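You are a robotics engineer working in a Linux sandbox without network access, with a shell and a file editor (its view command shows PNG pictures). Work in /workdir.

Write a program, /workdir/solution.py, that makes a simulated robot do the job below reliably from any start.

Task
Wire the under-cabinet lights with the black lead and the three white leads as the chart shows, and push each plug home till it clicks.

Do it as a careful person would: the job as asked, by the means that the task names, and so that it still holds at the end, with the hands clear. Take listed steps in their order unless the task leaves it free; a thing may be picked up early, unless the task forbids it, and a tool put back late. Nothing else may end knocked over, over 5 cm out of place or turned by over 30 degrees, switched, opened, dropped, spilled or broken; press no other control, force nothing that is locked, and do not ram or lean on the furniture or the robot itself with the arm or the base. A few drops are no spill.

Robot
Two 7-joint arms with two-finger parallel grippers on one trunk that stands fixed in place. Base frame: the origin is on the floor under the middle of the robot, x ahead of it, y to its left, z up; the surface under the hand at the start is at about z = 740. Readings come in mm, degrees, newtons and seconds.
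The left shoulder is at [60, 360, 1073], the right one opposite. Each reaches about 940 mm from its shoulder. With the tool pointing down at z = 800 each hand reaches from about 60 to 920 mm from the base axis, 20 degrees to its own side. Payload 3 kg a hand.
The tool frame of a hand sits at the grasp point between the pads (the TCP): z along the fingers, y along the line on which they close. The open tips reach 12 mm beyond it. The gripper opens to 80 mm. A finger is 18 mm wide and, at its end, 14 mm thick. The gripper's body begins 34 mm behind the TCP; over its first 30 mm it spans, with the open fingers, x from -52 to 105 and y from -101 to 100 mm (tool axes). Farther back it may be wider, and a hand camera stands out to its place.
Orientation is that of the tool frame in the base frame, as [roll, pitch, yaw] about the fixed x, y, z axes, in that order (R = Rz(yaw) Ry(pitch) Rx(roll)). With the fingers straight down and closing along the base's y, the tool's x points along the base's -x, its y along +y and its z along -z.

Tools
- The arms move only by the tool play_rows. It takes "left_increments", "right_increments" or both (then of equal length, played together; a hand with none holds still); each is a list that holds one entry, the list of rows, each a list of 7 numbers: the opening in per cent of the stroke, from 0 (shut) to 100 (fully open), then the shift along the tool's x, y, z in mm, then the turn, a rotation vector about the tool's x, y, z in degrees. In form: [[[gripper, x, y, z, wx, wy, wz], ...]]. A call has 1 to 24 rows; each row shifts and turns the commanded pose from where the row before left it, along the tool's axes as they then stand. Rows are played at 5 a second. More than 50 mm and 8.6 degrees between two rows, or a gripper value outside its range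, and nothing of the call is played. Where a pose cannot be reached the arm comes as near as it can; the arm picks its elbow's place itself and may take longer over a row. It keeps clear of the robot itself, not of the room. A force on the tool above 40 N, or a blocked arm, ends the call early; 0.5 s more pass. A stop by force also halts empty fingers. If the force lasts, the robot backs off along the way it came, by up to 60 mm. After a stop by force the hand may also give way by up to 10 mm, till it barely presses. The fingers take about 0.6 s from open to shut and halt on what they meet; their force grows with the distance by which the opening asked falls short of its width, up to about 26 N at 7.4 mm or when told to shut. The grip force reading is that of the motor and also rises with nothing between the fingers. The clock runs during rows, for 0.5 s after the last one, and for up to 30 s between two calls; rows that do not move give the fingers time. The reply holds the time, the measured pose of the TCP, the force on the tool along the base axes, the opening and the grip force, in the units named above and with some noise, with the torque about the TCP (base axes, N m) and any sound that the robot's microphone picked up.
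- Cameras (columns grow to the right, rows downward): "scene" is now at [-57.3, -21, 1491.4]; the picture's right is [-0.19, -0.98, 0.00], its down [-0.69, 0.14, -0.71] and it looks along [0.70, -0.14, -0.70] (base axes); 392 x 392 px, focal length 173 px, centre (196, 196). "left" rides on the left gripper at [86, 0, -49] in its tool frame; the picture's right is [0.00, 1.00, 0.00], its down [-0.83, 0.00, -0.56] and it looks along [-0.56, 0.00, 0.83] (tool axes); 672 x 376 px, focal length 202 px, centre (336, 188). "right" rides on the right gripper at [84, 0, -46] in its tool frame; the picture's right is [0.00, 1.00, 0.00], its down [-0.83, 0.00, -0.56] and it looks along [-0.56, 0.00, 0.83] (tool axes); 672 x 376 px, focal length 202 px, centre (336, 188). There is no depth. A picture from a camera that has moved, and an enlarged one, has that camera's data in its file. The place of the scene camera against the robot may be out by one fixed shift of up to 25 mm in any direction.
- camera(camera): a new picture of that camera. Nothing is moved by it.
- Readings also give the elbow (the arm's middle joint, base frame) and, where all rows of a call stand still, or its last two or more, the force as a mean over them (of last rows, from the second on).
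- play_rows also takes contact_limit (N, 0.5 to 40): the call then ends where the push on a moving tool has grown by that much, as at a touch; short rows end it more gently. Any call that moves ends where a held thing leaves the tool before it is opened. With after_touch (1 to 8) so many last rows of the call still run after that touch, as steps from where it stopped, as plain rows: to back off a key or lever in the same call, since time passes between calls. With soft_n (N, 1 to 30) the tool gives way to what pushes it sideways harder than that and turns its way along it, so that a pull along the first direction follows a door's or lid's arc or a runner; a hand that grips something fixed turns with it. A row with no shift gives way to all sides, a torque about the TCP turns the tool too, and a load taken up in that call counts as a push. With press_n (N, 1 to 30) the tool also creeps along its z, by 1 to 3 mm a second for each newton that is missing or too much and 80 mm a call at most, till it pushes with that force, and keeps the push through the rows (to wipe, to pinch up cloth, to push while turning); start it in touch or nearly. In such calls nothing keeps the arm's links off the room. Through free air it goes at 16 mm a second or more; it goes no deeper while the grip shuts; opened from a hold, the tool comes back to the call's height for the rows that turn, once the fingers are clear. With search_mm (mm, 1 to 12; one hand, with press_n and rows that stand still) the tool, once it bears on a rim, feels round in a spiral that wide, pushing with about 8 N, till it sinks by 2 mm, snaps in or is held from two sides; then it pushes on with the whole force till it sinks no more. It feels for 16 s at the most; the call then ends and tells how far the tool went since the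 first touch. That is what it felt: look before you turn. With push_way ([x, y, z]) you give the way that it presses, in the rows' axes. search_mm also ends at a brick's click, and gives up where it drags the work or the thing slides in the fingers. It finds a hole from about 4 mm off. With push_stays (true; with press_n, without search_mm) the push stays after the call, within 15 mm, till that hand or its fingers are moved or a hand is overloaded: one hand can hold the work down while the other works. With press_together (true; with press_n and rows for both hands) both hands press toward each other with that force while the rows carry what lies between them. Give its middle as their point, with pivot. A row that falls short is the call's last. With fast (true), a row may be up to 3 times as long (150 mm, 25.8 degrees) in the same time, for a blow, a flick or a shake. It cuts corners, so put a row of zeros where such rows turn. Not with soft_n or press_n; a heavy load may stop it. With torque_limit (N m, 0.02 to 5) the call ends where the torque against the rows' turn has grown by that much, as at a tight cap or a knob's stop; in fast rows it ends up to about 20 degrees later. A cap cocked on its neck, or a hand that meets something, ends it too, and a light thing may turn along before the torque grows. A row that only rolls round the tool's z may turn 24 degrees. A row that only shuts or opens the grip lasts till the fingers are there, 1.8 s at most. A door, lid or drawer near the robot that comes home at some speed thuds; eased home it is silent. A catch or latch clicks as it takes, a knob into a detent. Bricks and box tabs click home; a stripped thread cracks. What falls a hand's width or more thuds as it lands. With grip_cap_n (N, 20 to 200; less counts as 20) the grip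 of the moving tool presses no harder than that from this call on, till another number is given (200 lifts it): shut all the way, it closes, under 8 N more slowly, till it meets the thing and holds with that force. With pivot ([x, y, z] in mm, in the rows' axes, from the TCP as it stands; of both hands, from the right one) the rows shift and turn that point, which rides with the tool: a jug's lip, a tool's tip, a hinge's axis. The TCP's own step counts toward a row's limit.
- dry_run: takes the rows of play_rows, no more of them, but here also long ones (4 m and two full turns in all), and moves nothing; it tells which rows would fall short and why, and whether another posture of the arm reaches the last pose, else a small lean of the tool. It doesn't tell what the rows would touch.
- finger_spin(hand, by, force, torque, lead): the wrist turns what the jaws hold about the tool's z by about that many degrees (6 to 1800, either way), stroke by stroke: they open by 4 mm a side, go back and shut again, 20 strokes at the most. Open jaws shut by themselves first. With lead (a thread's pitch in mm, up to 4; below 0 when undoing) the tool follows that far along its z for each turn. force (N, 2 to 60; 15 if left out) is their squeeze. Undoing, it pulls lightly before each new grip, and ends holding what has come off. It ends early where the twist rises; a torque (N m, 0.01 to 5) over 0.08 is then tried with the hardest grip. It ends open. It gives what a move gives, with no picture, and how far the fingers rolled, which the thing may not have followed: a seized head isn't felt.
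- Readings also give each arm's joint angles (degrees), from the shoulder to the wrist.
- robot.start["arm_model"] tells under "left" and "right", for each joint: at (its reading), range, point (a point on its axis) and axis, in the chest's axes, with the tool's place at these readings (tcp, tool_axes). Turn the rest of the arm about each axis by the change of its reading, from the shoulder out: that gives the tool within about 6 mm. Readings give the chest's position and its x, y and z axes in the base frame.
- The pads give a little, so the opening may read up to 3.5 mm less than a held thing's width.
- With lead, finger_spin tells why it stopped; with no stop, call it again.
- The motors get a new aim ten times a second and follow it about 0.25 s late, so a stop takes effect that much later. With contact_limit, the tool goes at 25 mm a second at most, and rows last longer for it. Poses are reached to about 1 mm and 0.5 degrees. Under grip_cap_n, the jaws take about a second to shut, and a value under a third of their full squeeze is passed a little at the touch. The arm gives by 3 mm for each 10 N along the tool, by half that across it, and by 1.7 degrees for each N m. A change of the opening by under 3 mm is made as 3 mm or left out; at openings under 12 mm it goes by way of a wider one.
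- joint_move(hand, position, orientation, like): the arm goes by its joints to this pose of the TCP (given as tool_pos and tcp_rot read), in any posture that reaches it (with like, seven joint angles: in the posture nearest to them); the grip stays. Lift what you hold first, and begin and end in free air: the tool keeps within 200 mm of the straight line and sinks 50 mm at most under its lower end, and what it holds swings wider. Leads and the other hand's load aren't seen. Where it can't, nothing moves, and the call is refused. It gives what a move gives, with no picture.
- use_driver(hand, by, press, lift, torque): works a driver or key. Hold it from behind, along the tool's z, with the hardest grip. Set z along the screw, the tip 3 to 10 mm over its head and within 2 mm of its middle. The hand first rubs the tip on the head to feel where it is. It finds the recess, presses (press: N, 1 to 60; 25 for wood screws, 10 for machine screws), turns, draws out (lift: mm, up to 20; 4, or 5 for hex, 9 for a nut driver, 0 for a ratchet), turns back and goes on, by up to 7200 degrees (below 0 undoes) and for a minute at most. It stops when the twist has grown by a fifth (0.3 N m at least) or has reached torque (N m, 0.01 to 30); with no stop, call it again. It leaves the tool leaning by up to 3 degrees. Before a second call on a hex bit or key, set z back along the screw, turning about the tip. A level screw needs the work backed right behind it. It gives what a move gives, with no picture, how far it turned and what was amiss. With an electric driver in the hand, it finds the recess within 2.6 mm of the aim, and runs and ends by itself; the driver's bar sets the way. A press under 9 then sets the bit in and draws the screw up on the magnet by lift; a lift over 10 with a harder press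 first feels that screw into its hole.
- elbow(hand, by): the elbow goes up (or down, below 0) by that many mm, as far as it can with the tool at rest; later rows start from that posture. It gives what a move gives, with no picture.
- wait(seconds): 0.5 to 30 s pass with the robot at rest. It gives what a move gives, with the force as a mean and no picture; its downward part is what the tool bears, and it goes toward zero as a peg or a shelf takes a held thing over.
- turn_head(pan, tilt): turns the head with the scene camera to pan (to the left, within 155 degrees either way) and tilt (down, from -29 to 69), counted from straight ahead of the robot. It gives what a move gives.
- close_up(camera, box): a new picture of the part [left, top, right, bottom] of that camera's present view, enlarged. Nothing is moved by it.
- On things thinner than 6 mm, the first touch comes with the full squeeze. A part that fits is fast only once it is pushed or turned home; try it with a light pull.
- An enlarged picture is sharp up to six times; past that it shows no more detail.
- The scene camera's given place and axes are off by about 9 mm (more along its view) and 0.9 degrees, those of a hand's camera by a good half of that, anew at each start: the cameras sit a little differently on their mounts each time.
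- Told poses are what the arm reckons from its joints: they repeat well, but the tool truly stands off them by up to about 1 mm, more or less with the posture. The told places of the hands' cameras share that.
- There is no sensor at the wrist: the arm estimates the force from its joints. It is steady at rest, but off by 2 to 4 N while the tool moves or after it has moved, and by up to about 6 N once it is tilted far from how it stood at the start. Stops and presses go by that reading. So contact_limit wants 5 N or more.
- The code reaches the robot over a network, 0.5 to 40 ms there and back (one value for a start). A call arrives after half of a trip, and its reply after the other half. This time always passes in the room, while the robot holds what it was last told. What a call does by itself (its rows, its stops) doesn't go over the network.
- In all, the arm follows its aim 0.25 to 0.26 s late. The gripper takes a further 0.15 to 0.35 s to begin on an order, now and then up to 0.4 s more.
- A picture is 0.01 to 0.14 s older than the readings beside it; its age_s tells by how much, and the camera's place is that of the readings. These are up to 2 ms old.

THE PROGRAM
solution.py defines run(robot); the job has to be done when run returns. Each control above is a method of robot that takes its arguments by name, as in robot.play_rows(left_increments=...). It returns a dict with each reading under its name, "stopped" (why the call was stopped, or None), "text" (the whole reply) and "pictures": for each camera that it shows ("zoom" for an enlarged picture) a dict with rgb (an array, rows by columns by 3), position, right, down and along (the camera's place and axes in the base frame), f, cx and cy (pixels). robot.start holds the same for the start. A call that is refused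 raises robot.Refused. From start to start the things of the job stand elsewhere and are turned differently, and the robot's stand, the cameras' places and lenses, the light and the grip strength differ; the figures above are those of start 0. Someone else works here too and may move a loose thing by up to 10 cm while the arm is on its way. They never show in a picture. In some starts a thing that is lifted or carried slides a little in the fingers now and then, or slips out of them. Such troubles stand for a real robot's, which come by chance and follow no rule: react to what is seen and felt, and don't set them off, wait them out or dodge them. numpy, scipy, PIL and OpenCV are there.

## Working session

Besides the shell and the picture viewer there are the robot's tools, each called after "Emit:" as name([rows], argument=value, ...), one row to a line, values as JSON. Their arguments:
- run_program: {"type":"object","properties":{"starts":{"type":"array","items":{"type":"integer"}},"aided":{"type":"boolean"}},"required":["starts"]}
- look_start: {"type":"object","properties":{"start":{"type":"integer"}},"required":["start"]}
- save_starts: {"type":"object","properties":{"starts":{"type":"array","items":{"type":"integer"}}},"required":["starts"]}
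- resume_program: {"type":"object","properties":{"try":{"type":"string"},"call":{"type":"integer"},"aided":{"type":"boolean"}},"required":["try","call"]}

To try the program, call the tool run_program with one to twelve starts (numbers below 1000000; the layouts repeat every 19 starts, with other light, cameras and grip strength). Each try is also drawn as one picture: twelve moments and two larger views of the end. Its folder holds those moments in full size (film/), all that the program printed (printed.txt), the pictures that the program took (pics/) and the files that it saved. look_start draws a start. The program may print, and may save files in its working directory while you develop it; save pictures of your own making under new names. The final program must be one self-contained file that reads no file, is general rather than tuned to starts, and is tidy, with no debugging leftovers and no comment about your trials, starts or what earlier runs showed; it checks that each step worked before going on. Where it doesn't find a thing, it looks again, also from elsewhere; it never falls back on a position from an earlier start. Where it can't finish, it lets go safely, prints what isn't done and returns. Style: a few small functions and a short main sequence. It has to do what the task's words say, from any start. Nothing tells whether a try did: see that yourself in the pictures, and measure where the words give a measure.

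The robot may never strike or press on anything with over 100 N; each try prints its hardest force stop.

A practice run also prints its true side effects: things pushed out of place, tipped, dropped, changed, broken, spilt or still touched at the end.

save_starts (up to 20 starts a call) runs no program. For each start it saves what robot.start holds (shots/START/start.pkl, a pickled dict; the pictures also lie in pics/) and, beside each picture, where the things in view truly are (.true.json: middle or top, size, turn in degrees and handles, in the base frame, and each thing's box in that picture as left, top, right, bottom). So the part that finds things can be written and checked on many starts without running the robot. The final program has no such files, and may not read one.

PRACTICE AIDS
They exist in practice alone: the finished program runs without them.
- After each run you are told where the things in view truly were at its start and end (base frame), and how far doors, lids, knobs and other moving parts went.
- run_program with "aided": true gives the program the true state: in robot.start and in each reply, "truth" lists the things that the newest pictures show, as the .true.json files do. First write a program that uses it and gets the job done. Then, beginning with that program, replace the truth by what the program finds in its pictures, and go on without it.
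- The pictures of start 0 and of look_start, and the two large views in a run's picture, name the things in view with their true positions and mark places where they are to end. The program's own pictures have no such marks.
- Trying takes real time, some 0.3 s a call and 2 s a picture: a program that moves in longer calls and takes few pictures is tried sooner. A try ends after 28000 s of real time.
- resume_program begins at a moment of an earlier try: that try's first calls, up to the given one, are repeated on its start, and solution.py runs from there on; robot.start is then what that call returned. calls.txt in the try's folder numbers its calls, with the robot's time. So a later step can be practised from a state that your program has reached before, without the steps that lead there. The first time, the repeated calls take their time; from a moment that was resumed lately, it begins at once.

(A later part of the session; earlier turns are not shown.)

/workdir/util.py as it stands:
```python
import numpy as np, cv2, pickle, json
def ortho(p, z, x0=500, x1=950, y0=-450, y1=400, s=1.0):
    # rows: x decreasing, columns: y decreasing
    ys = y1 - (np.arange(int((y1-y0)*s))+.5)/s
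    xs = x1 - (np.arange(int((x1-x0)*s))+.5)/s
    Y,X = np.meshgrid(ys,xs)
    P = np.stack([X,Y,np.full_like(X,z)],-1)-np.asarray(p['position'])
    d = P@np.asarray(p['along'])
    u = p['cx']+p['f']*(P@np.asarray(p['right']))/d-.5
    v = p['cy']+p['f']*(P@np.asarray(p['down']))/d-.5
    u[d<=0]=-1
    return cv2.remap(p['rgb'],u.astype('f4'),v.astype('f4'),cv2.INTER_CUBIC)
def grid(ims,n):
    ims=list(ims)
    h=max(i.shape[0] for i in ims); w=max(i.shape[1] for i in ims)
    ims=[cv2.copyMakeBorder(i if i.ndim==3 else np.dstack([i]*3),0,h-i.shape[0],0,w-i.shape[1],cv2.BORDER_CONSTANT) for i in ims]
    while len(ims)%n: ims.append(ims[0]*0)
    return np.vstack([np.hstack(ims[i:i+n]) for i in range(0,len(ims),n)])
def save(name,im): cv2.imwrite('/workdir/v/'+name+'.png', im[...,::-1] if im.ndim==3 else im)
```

View /workdir/v/o0.png

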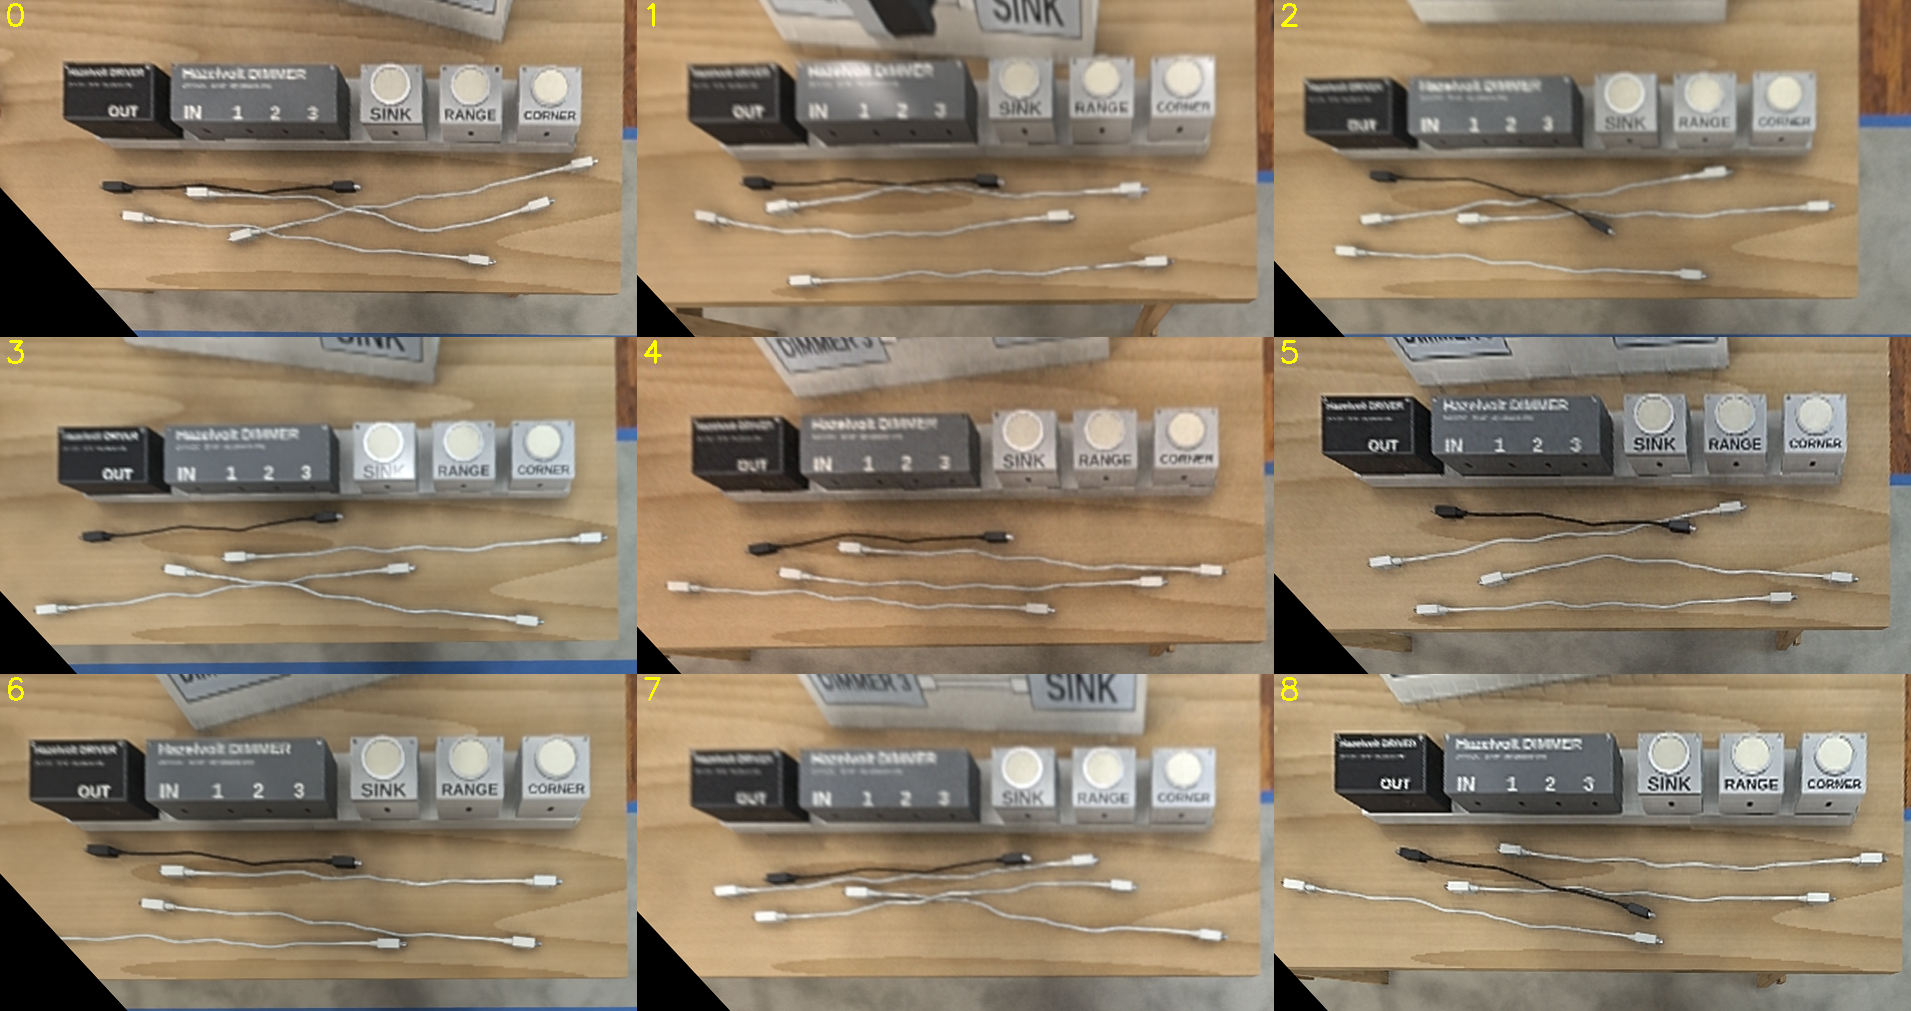

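View /workdir/v/o1.png

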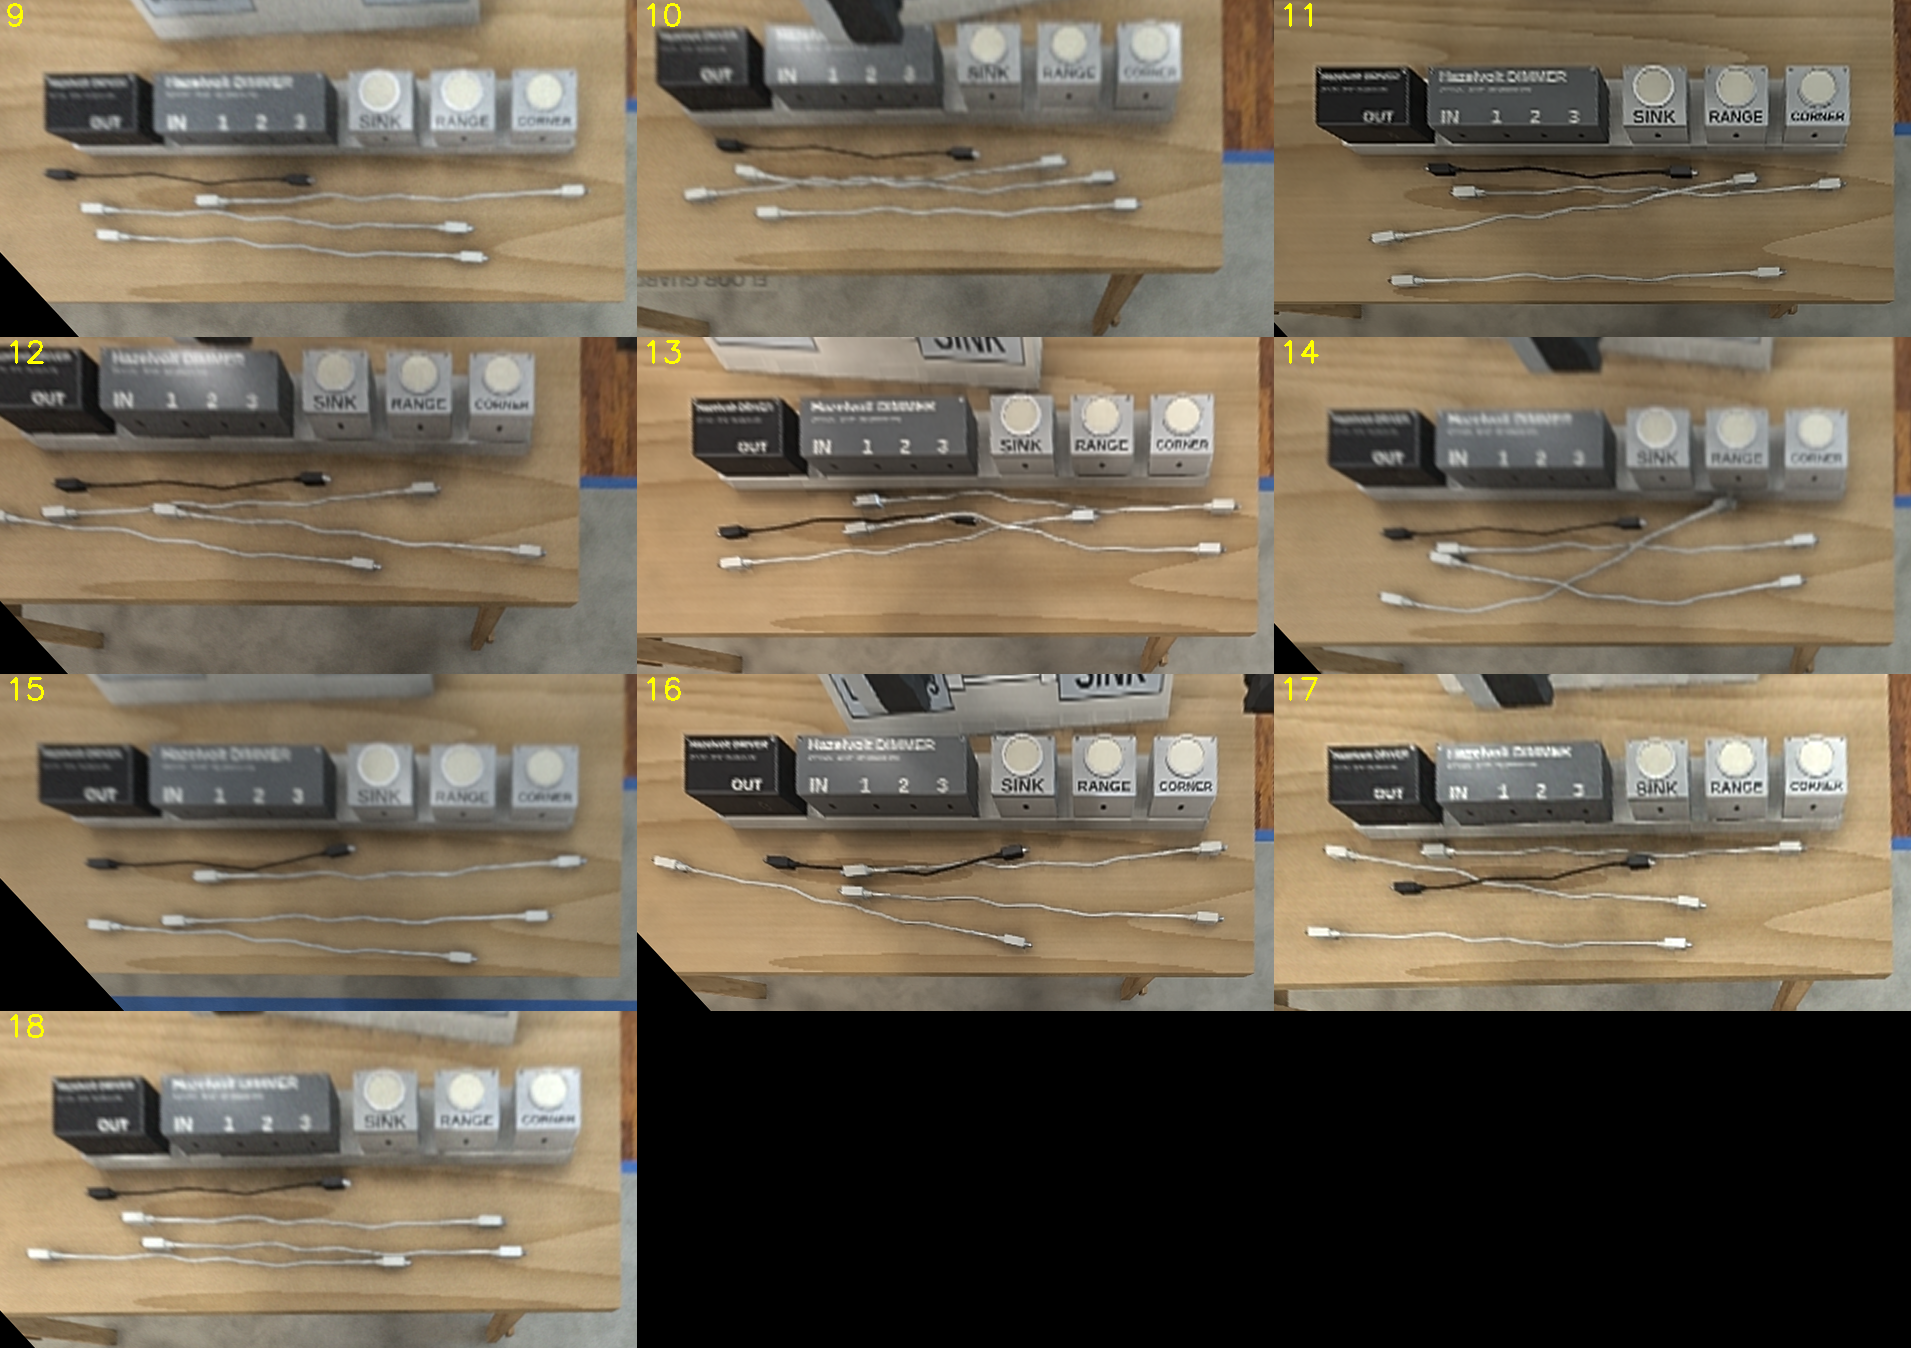

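```bash
cd /workdir; cat > base.py <<'EOF'
import pickle
import numpy as np
import cv2
from scipy.spatial.transform import Rotation as Rot

DOWN = np.diag([-1.0, 1.0, -1.0])

def rz(a): return Rot.from_euler('z', a, degrees=True).as_matrix()
def ry(a): return Rot.from_euler('y', a, degrees=True).as_matrix()
def rx(a): return Rot.from_euler('x', a, degrees=True).as_matrix()

class Arm:
    def __init__(self, robot, side):
        self.robot, self.side = robot, side
        self.grip = min(100.0, robot.start[side + '_gripper_width'] / 0.8)
        self.read(robot.start)
    def read(self, r):
        self.last = r
        self.p = np.array(r[self.side + '_tool_pos'], float)
        self.R = Rot.from_euler('xyz', r[self.side + '_tcp_rot'], degrees=True).as_matrix()
        self.F = np.array(r[self.side + '_wrist_force'], float)
        self.width = r[self.side + '_gripper_width']
        return r
    def rows(self, p, R, step=40, turn=8, start=None):
        p0, R0 = start or (self.p, self.R)
        w = Rot.from_matrix(R0.T @ R).as_rotvec()
        n = int(max(1, np.ceil(np.linalg.norm(p - p0) / step), np.ceil(np.degrees(np.linalg.norm(w)) / turn)))
        out = []
        for i in range(n):
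            Ri = R0 @ Rot.from_rotvec(w * i / n).as_matrix()
            out.append([self.grip, *(Ri.T @ (p - p0) / n), *np.degrees(w / n)])
        return [[float(v) for v in r] for r in out]
    def play(self, rows, **kw):
        for i in range(0, len(rows), 24):
            r = self.read(self.robot.play_rows(**{self.side + '_increments': [rows[i:i + 24]]}, **kw))
            if r['stopped']: break
        return r
    def move(self, p, R=None, step=40, **kw):
        return self.play(self.rows(np.array(p, float), self.R if R is None else R, step), **kw)
    def jaws(self, mm, n=3, **kw):
        self.grip = mm / 0.8
        return self.play([[self.grip, 0, 0, 0, 0, 0, 0]] * n, **kw)
    def look(self, box=None):
        if box is None:
            return self.robot.camera(camera=self.side)['pictures'][self.side]
        return self.robot.close_up(camera=self.side, box=box)['pictures']['zoom']
EOF
cat base.py > solution.py; cat >> solution.py <<'EOF'

def run(robot):
    import time
    R_, L_ = Arm(robot, 'right'), Arm(robot, 'left')
    pics = {}
    r = L_.move([500, 420, 1100]); print(r['text'], list(r['pictures']), r.keys())
    r = R_.move([620, -100, 900], ry(-30) @ DOWN); print(r['text'], list(r['pictures']))
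    pics['a'] = R_.look()
    pics['a1'] = R_.look([224, 100, 448, 226])
    print({k: (v if k != 'rgb' else v.shape) for k, v in pics['a1'].items()})
    r = R_.move([670, 30, 830], ry(-30) @ DOWN); print(r['text'])
    pics['b'] = R_.look()
    pics['b1'] = R_.look([224, 100, 448, 226])
    pics['b2'] = R_.look([280, 130, 392, 242])
    pics['b3'] = R_.look([200, 0, 472, 376])
    r = R_.move([720, -230, 810], DOWN); print(r['text'])
    pics['c'] = R_.look()
    pics['c1'] = R_.look([224, 100, 448, 226])
    r = R_.move([620, -230, 800], DOWN); print(r['text'])
    pics['d'] = R_.look()
    pics['d1'] = R_.look([224, 50, 448, 226])
    r = R_.move([620, -30, 1000], ry(-45) @ DOWN); print(r['text'])
    pics['e'] = R_.look()
    pics['e1'] = R_.look([224, 100, 448, 326])
    R_.move([500, -300, 1050], DOWN)
    r = robot.close_up(camera='scene', box=[130, 120, 230, 220]); print(r['text']); pics['s'] = r['pictures']['zoom']
    for k, v in pics.items(): print(k, v['rgb'].shape, v['f'], v['cx'], v['cy'], v.get('age_s'))
    pickle.dump(pics, open('pics.pkl', 'wb'))
EOF
```

```text
(no output)
```

Emit:
run_program(starts=[0], aided=true)

```text
start 0: the program ran to its end; ended at 12 s after 20 calls; force stops 0; side effects: none; picture: runs/002_start0/film.png
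truly, at the start (base frame, mm): black lead middle [689.0, 110.0, 743.0]; black plug middle [688.0, 266.0, 746.0], turned 23.0 degrees; black plug middle [691.0, -46.0, 746.0], turned 93.0 degrees; white lead middle [659.0, -82.0, 744.0]; white plug middle [680.0, 151.0, 746.0], turned 140.0 degrees; white plug middle [669.0, -311.0, 746.0], turned -164.0 degrees; white lead middle [676.0, -139.0, 743.0]; white plug middle [623.0, 91.0, 746.0], turned -75.0 degrees; white plug middle [725.0, -369.0, 746.0], turned 79.0 degrees; white lead middle [620.0, 3.0, 743.0]; white plug middle [647.0, 237.0, 746.0], turned -99.0 degrees; white plug middle [592.0, -231.0, 746.0], turned 84.0 degrees; toe kick clip middle [681.0, 467.0, 755.0], turned -80.0 degrees; leveling foot middle [623.0, 552.0, 759.0], turned -90.0 degrees; leveling foot middle [708.0, 552.0, 759.0], turned -90.0 degrees
truly, at the end (base frame, mm): black lead middle [689.0, 110.0, 743.0]; black plug middle [688.0, 266.0, 746.0], turned 23.0 degrees; black plug middle [691.0, -46.0, 746.0], turned 93.0 degrees; white lead middle [659.0, -82.0, 744.0]; white plug middle [680.0, 151.0, 746.0], turned 140.0 degrees; white plug middle [669.0, -311.0, 746.0], turned -164.0 degrees; white lead middle [676.0, -139.0, 743.0]; white plug middle [623.0, 91.0, 746.0], turned -75.0 degrees; white plug middle [725.0, -369.0, 746.0], turned 79.0 degrees; white lead middle [620.0, 3.0, 743.0]; white plug middle [647.0, 237.0, 746.0], turned -99.0 degrees; white plug middle [592.0, -231.0, 746.0], turned 84.0 degrees; leveling foot middle [623.0, 552.0, 759.0], turned -90.0 degrees; toe kick clip middle [681.0, 467.0, 755.0], turned -80.0 degrees; leveling foot middle [708.0, 552.0, 759.0], turned -90.0 degrees
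e: 0.0
right_joint angles: [-5.7, 43.7, 19.0, 97.0, -19.5, 42.4, 22.6]
right_elbow: [335.9, -361.0, 1248.0]
right joints allow a turn about the tool's z of: [130.0, -250.0]
chest position: [-0.1, 0.3, 1072.8]
chest axes: [[1.0, 0.0, 0.0001], [0.0, 1.0, -0.0003], [-0.0001, 0.0003, 1.0]]
head pan, tilt: [-11.1, 44.4]
time_s: 7.9
left_tool_pos: [500.3, 419.7, 1099.5]
left_tcp_rot: [180.0, 0.0, 180.0]
left_wrist_force: [0.0, 1.4, -0.2]
left_torque: [-0.13, -0.04, -0.06]
left_gripper_width: 79.9
left_grip_force: 0.0
left_joint angles: [-3.8, -19.2, -3.6, 134.8, -1.3, 64.4, -6.7]
left_elbow: [33.9, 362.8, 1399.0]
right_tool_pos: [619.6, -230.5, 799.3]
right_tcp_rot: [-179.9, 0.1, -179.9]
right_wrist_force: [-0.1, -0.5, 1.5]
right_torque: [0.05, 0.02, 0.02]
right_gripper_width: 79.9
right_grip_force: 0.0
right_joint angles: [-6.9, 32.1, 18.8, 120.6, -20.2, 30.1, 26.8]
right_elbow: [295.9, -362.0, 1298.9]
right joints allow a turn about the tool's z of: [140.0, -260.0]
chest position: [0.1, -0.1, 1072.8]
chest axes: [[1.0, -0.0001, -0.0001], [0.0001, 1.0, 0.0001], [0.0001, -0.0001, 1.0]]
head pan, tilt: [-11.1, 44.4]
time_s: 10.0
left_tool_pos: [500.2, 420.0, 1099.5]
left_tcp_rot: [180.0, 0.0, 180.0]
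left_wrist_force: [0.6, 0.2, -1.1]
left_torque: [0.15, -0.01, -0.13]
left_gripper_width: 79.9
left_grip_force: 0.0
left_joint angles: [-3.8, -19.2, -3.6, 134.9, -1.3, 64.3, -6.7]
left_elbow: [32.9, 363.0, 1398.0]
right_tool_pos: [622.6, -30.6, 1001.1]
right_tcp_rot: [-179.9, 45.0, 179.6]
right_wrist_force: [1.8, 0.4, -0.7]
right_torque: [-0.07, 0.25, 0.03]
right_gripper_width: 79.9
right_grip_force: 0.0
right_joint angles: [34.0, 13.5, -4.3, 120.4, -74.9, 20.9, 96.9]
right_elbow: [190.9, -279.0, 1360.9]
right joints allow a turn about the tool's z of: [20.0, -300.0]
chest position: [0.1, -0.1, 1072.8]
chest axes: [[1.0, 0.0, -0.0001], [0.0, 1.0, 0.0001], [0.0001, -0.0001, 1.0]]
head pan, tilt: [-11.1, 44.4]
3.92 times; it has an f, cx and cy of its own
a (376, 672, 3) 202.5 336.0 188.0 0.027
a1 (376, 672, 3) 604.2 336.0 262.6 0.014
b (376, 672, 3) 202.5 336.0 188.0 0.02
b1 (376, 672, 3) 604.2 336.0 262.6 0.017
b2 (376, 672, 3) 679.8 336.0 194.7 0.037
b3 (376, 672, 3) 202.5 336.0 188.0 0.034
c (376, 672, 3) 202.5 336.0 188.0 0.022
c1 (376, 672, 3) 604.2 336.0 262.6 0.018
d (376, 672, 3) 202.5 336.0 188.0 0.015
d1 (376, 672, 3) 432.6 336.0 294.8 0.045
e (376, 672, 3) 202.5 336.0 188.0 0.043
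e1 (376, 672, 3) 336.9 336.0 146.4 0.03
s (392, 392, 3) 677.7 258.7 297.9 0.024
```

```bash
cd /workdir; ls -R runs/002_start0; head -60 runs/002_start0/printed.txt; cat runs/002_start0/calls.txt | cut -c1-200; python3 -c "
from util import *
p=pickle.load(open('runs/002_start0/pics.pkl','rb'))
save('a',grid([p[k]['rgb'] for k in ['a','a1','b','b1','b2','c','c1','d','d1','e','e1','s']],3))
"
```

```text
runs/002_start0:
calls.txt
film
film.png
pics
pics.pkl
printed.txt
solution.py

runs/002_start0/film:
00_0s.png
01_0s.png
02_7s.png
03_7s.png
04_7s.png
05_7s.png
06_12s.png
07_12s.png
08_12s.png
09_12s.png
10_12s.png
11_12s.png

runs/002_start0/pics:
000_left.json
000_left.png
000_right.json
000_right.png
000_scene.json
000_scene.png
003_right.json
003_right.png
004_zoom.json
004_zoom.png
006_right.json
006_right.png
007_zoom.json
007_zoom.png
008_zoom.json
008_zoom.png
009_zoom.json
009_zoom.png
012_right.json
012_right.png
013_zoom.json
013_zoom.png
015_right.json
015_right.png
016_zoom.json
016_zoom.png
018_right.json
018_right.png
019_zoom.json
019_zoom.png
022_zoom.json
022_zoom.png
time_s: 1.4
left_tool_pos: [499.5, 420.6, 1099.7]
left_tcp_rot: [-179.8, 0.1, 180.0]
left_wrist_force: [0.7, 1.7, -1.3]
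left_torque: [-0.04, -0.11, -0.07]
left_gripper_width: 79.9
left_grip_force: 0.1
left_joint angles: [-3.9, -19.3, -3.8, 134.9, -1.2, 64.3, -6.9]
left_elbow: [32.9, 364.0, 1397.9]
right_tool_pos: [600.5, -243.3, 1044.1]
right_tcp_rot: [-179.9, 0.0, 179.8]
right_wrist_force: [-0.4, -1.0, 1.0]
right_torque: [0.07, -0.06, -0.13]
right_gripper_width: 79.9
right_grip_force: 0.1
right_joint angles: [7.3, 2.4, 5.0, 119.6, -0.3, 58.0, 12.6]
right_elbow: [154.2, -340.9, 1384.9]
left joints allow a turn about the tool's z of: [250.0, -130.0]
chest position: [0.0, -0.1, 1072.8]
chest axes: [[1.0, 0.0, 0.0], [0.0, 1.0, 0.0001], [0.0, -0.0001, 1.0]]
head pan, tilt: [-11.1, 44.4] [] dict_keys(['stopped', 'text', 'time_s', 'left_tool_pos', 'left_tcp_rot', 'left_wrist_force', 'left_torque', 'left_gripper_width', 'left_grip_force', 'left_joint angles', 'left_elbow', 'right_tool_pos', 'right_tcp_rot', 'right_wrist_force', 'right_torque', 'right_gripper_width', 'right_grip_force', 'right_joint angles', 'right_elbow', "left joints allow a turn about the tool's z of", 'chest position', 'chest axes', 'head pan, tilt', 'truth', 'pictures'])
time_s: 3.2
left_tool_pos: [499.7, 420.3, 1099.6]
left_tcp_rot: [180.0, 0.0, 180.0]
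left_wrist_force: [-0.4, 0.9, -2.0]
left_torque: [-0.09, -0.2, -0.16]
left_gripper_width: 79.9
left_grip_force: 0.0
left_joint angles: [-3.8, -19.3, -3.6, 134.9, -1.3, 64.3, -6.7]
left_elbow: [32.9, 364.0, 1397.9]
right_tool_pos: [620.1, -99.7, 900.1]
right_tcp_rot: [179.8, 29.9, 179.8]
right_wrist_force: [-0.6, -0.5, 0.6]
right_torque: [-0.02, 0.0, 0.01]
right_gripper_width: 79.9
right_grip_force: 0.1
right_joint angles: [31.4, 20.7, -10.0, 126.0, -52.6, 9.6, 73.4]
right_elbow: [227.0, -273.9, 1340.0]
right joints allow a turn about the tool's z of: [140.0, -290.0]
chest position: [0.0, 0.1, 1072.8]
chest axes: [[1.0, 0.0001, 0.0], [-0.0001, 1.0, -0.0001], [0.0, 0.0001, 1.0]]
head pan, tilt: [-11.1, 44.4] []
{'position': array([524.1, -99.2, 898.3]), 'right': array([0.0015, 1.    , 0.003 ]), 'down': array([ 0.4369, -0.0033,  0.8995]), 'along': array([ 0.8995,  0.    , -0.4369]), 'f': 604.2, 'cx': 336.0, 'cy': 262.6, 'age_s': 0.014, 'rgb': (376, 672, 3)}
time_s: 4.6
left_tool_pos: [499.8, 420.0, 1099.8]
left_tcp_rot: [180.0, 0.0, 180.0]
left_wrist_force: [-0.2, 2.7, -1.2]
left_torque: [-0.28, -0.15, -0.2]
left_gripper_width: 79.9
left_grip_force: 0.1
left_joint angles: [-3.8, -19.3, -3.6, 134.9, -1.3, 64.3, -6.7]
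left_elbow: [32.9, 363.1, 1397.9]
right_tool_pos: [669.1, 29.2, 829.8]
right_tcp_rot: [-179.9, 29.9, -179.9]
right_wrist_force: [0.4, 0.8, 1.2]
right_torque: [-0.23, 0.2, -0.01]
right_gripper_width: 79.9
right_grip_force: 0.1
right_joint angles: [36.7, 42.4, -5.6, 100.1, -45.7, 17.1, 74.9]
right_elbow: [284.0, -203.0, 1251.1]
1 1.4 s play_rows
2 3.2 s play_rows
3 3.3 s camera
4 3.3 s close_up
5 4.6 s play_rows
6 4.7 s camera
7 4.7 s close_up
8 4.7 s close_up
9 4.7 s close_up
10 6.7 s play_rows
11 6.7 s camera
12 6.7 s close_up
13 7.9 s play_rows
14 7.9 s camera
15 7.9 s close_up
16 10.0 s play_rows
17 10.1 s camera
18 10.1 s close_up
19 12.4 s play_rows
20 12.4 s close_up
```

View /workdir/v/a.png

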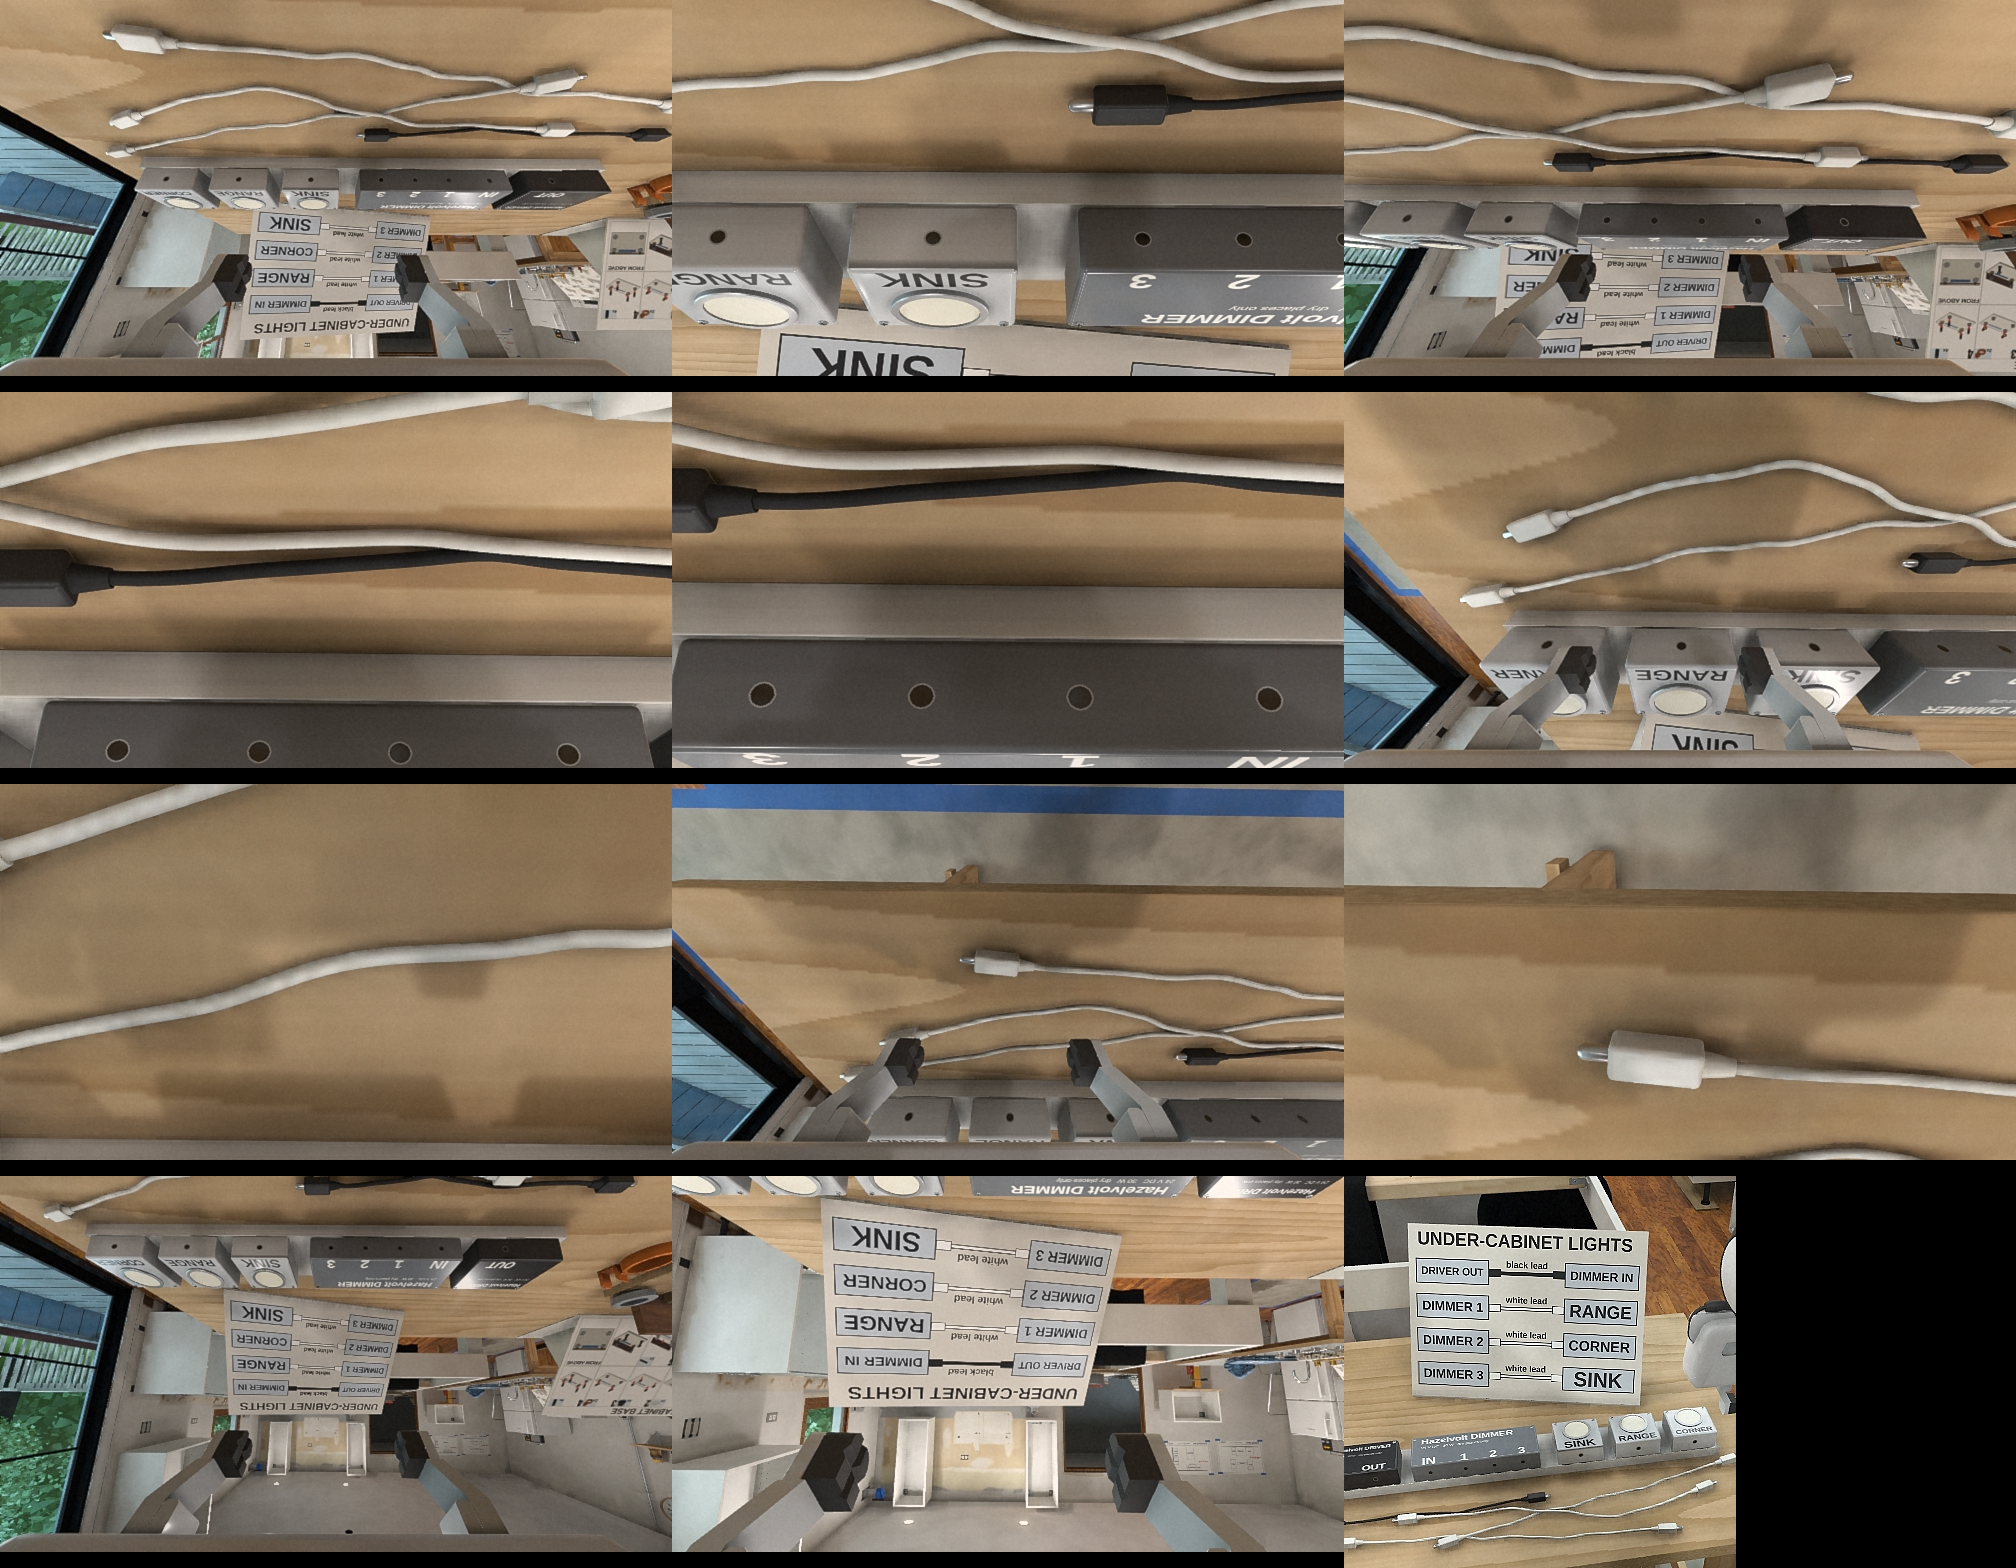

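```bash
cd /workdir; cat >> util.py <<'EOF'
def ray(p,u,v):
    d=np.asarray(p['along'])+np.asarray(p['right'])*(u-p['cx'])/p['f']+np.asarray(p['down'])*(v-p['cy'])/p['f']
    return np.asarray(p['position'],float), d/np.linalg.norm(d)
def tri(rays):
    A=np.zeros((3,3));b=np.zeros(3)
    for o,d in rays:
        M=np.eye(3)-np.outer(d,d);A+=M;b+=M@o
    x=np.linalg.solve(A,b)
    return x.round(1),[round(float(np.linalg.norm(np.cross(x-o,d))),1) for o,d in rays]
def plane(p,o,eu,ev,w,h,s=1.0):
    U,V=np.meshgrid((np.arange(int(w*s))+.5)/s,(np.arange(int(h*s))+.5)/s)
    P=np.asarray(o,float)+U[...,None]*np.asarray(eu)+V[...,None]*np.asarray(ev)-np.asarray(p['position'])
    d = P@np.asarray(p['along'])
    u = p['cx']+p['f']*(P@np.asarray(p['right']))/d-.5
    v = p['cy']+p['f']*(P@np.asarray(p['down']))/d-.5
    u[d<=0]=-1
    return cv2.remap(p['rgb'],u.astype('f4'),v.astype('f4'),cv2.INTER_CUBIC)
EOF
python3 -c "
from util import *
p=pickle.load(open('runs/002_start0/pics.pkl','rb'))
print('sink',tri([ray(p['a1'],932-672,238),ray(p['c'],1815-1344,647-392),ray(p['d'],1108-672,1118-784),ray(p['b'],1509-1344,219),ray(p['e'],260,1247-1176)]))
print('range',tri([ray(p['a1'],717-672,237),ray(p['c'],1681-1344,646-392),ray(p['d'],1010-672,1118-784),ray(p['b'],1407-1344,219)]))
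print('3',tri([ray(p['a1'],1142-672,239),ray(p['b2'],762-672,695-392),ray(p['c'],1965-1344,648-392),ray(p['e'],330,1248-1176)]))
for k in 'a b c d e'.split(): print(p[k]['position'])
x=763
ims=[plane(p[k],[x,300,830],[0,-1,0],[0,0,-1],660,100,2.5) for k in ['a','b','b2','a1','c','e']]
ims+=[ortho(p[k],800,740,860,-360,300,2.5) for k in ['e','c']]
save('a',np.vstack(ims))
"
```

```text
sink (array([ 760.5, -133. ,  768.4]), [2.4, 5.1, 4.4, 1.8, 4.8])
range (array([ 756.6, -227.4,  768.7]), [3.3, 3.1, 3.0, 2.8])
3 (array([754.1, -38.8, 774.6]), [2.5, 2.3, 5.9, 5.8])
[524.1 -99.2 898.3]
[573.   29.7 828. ]
[ 636.3 -228.5  857.3]
[ 535.4 -230.2  845.7]
[530.4 -29.7 974.3]
```

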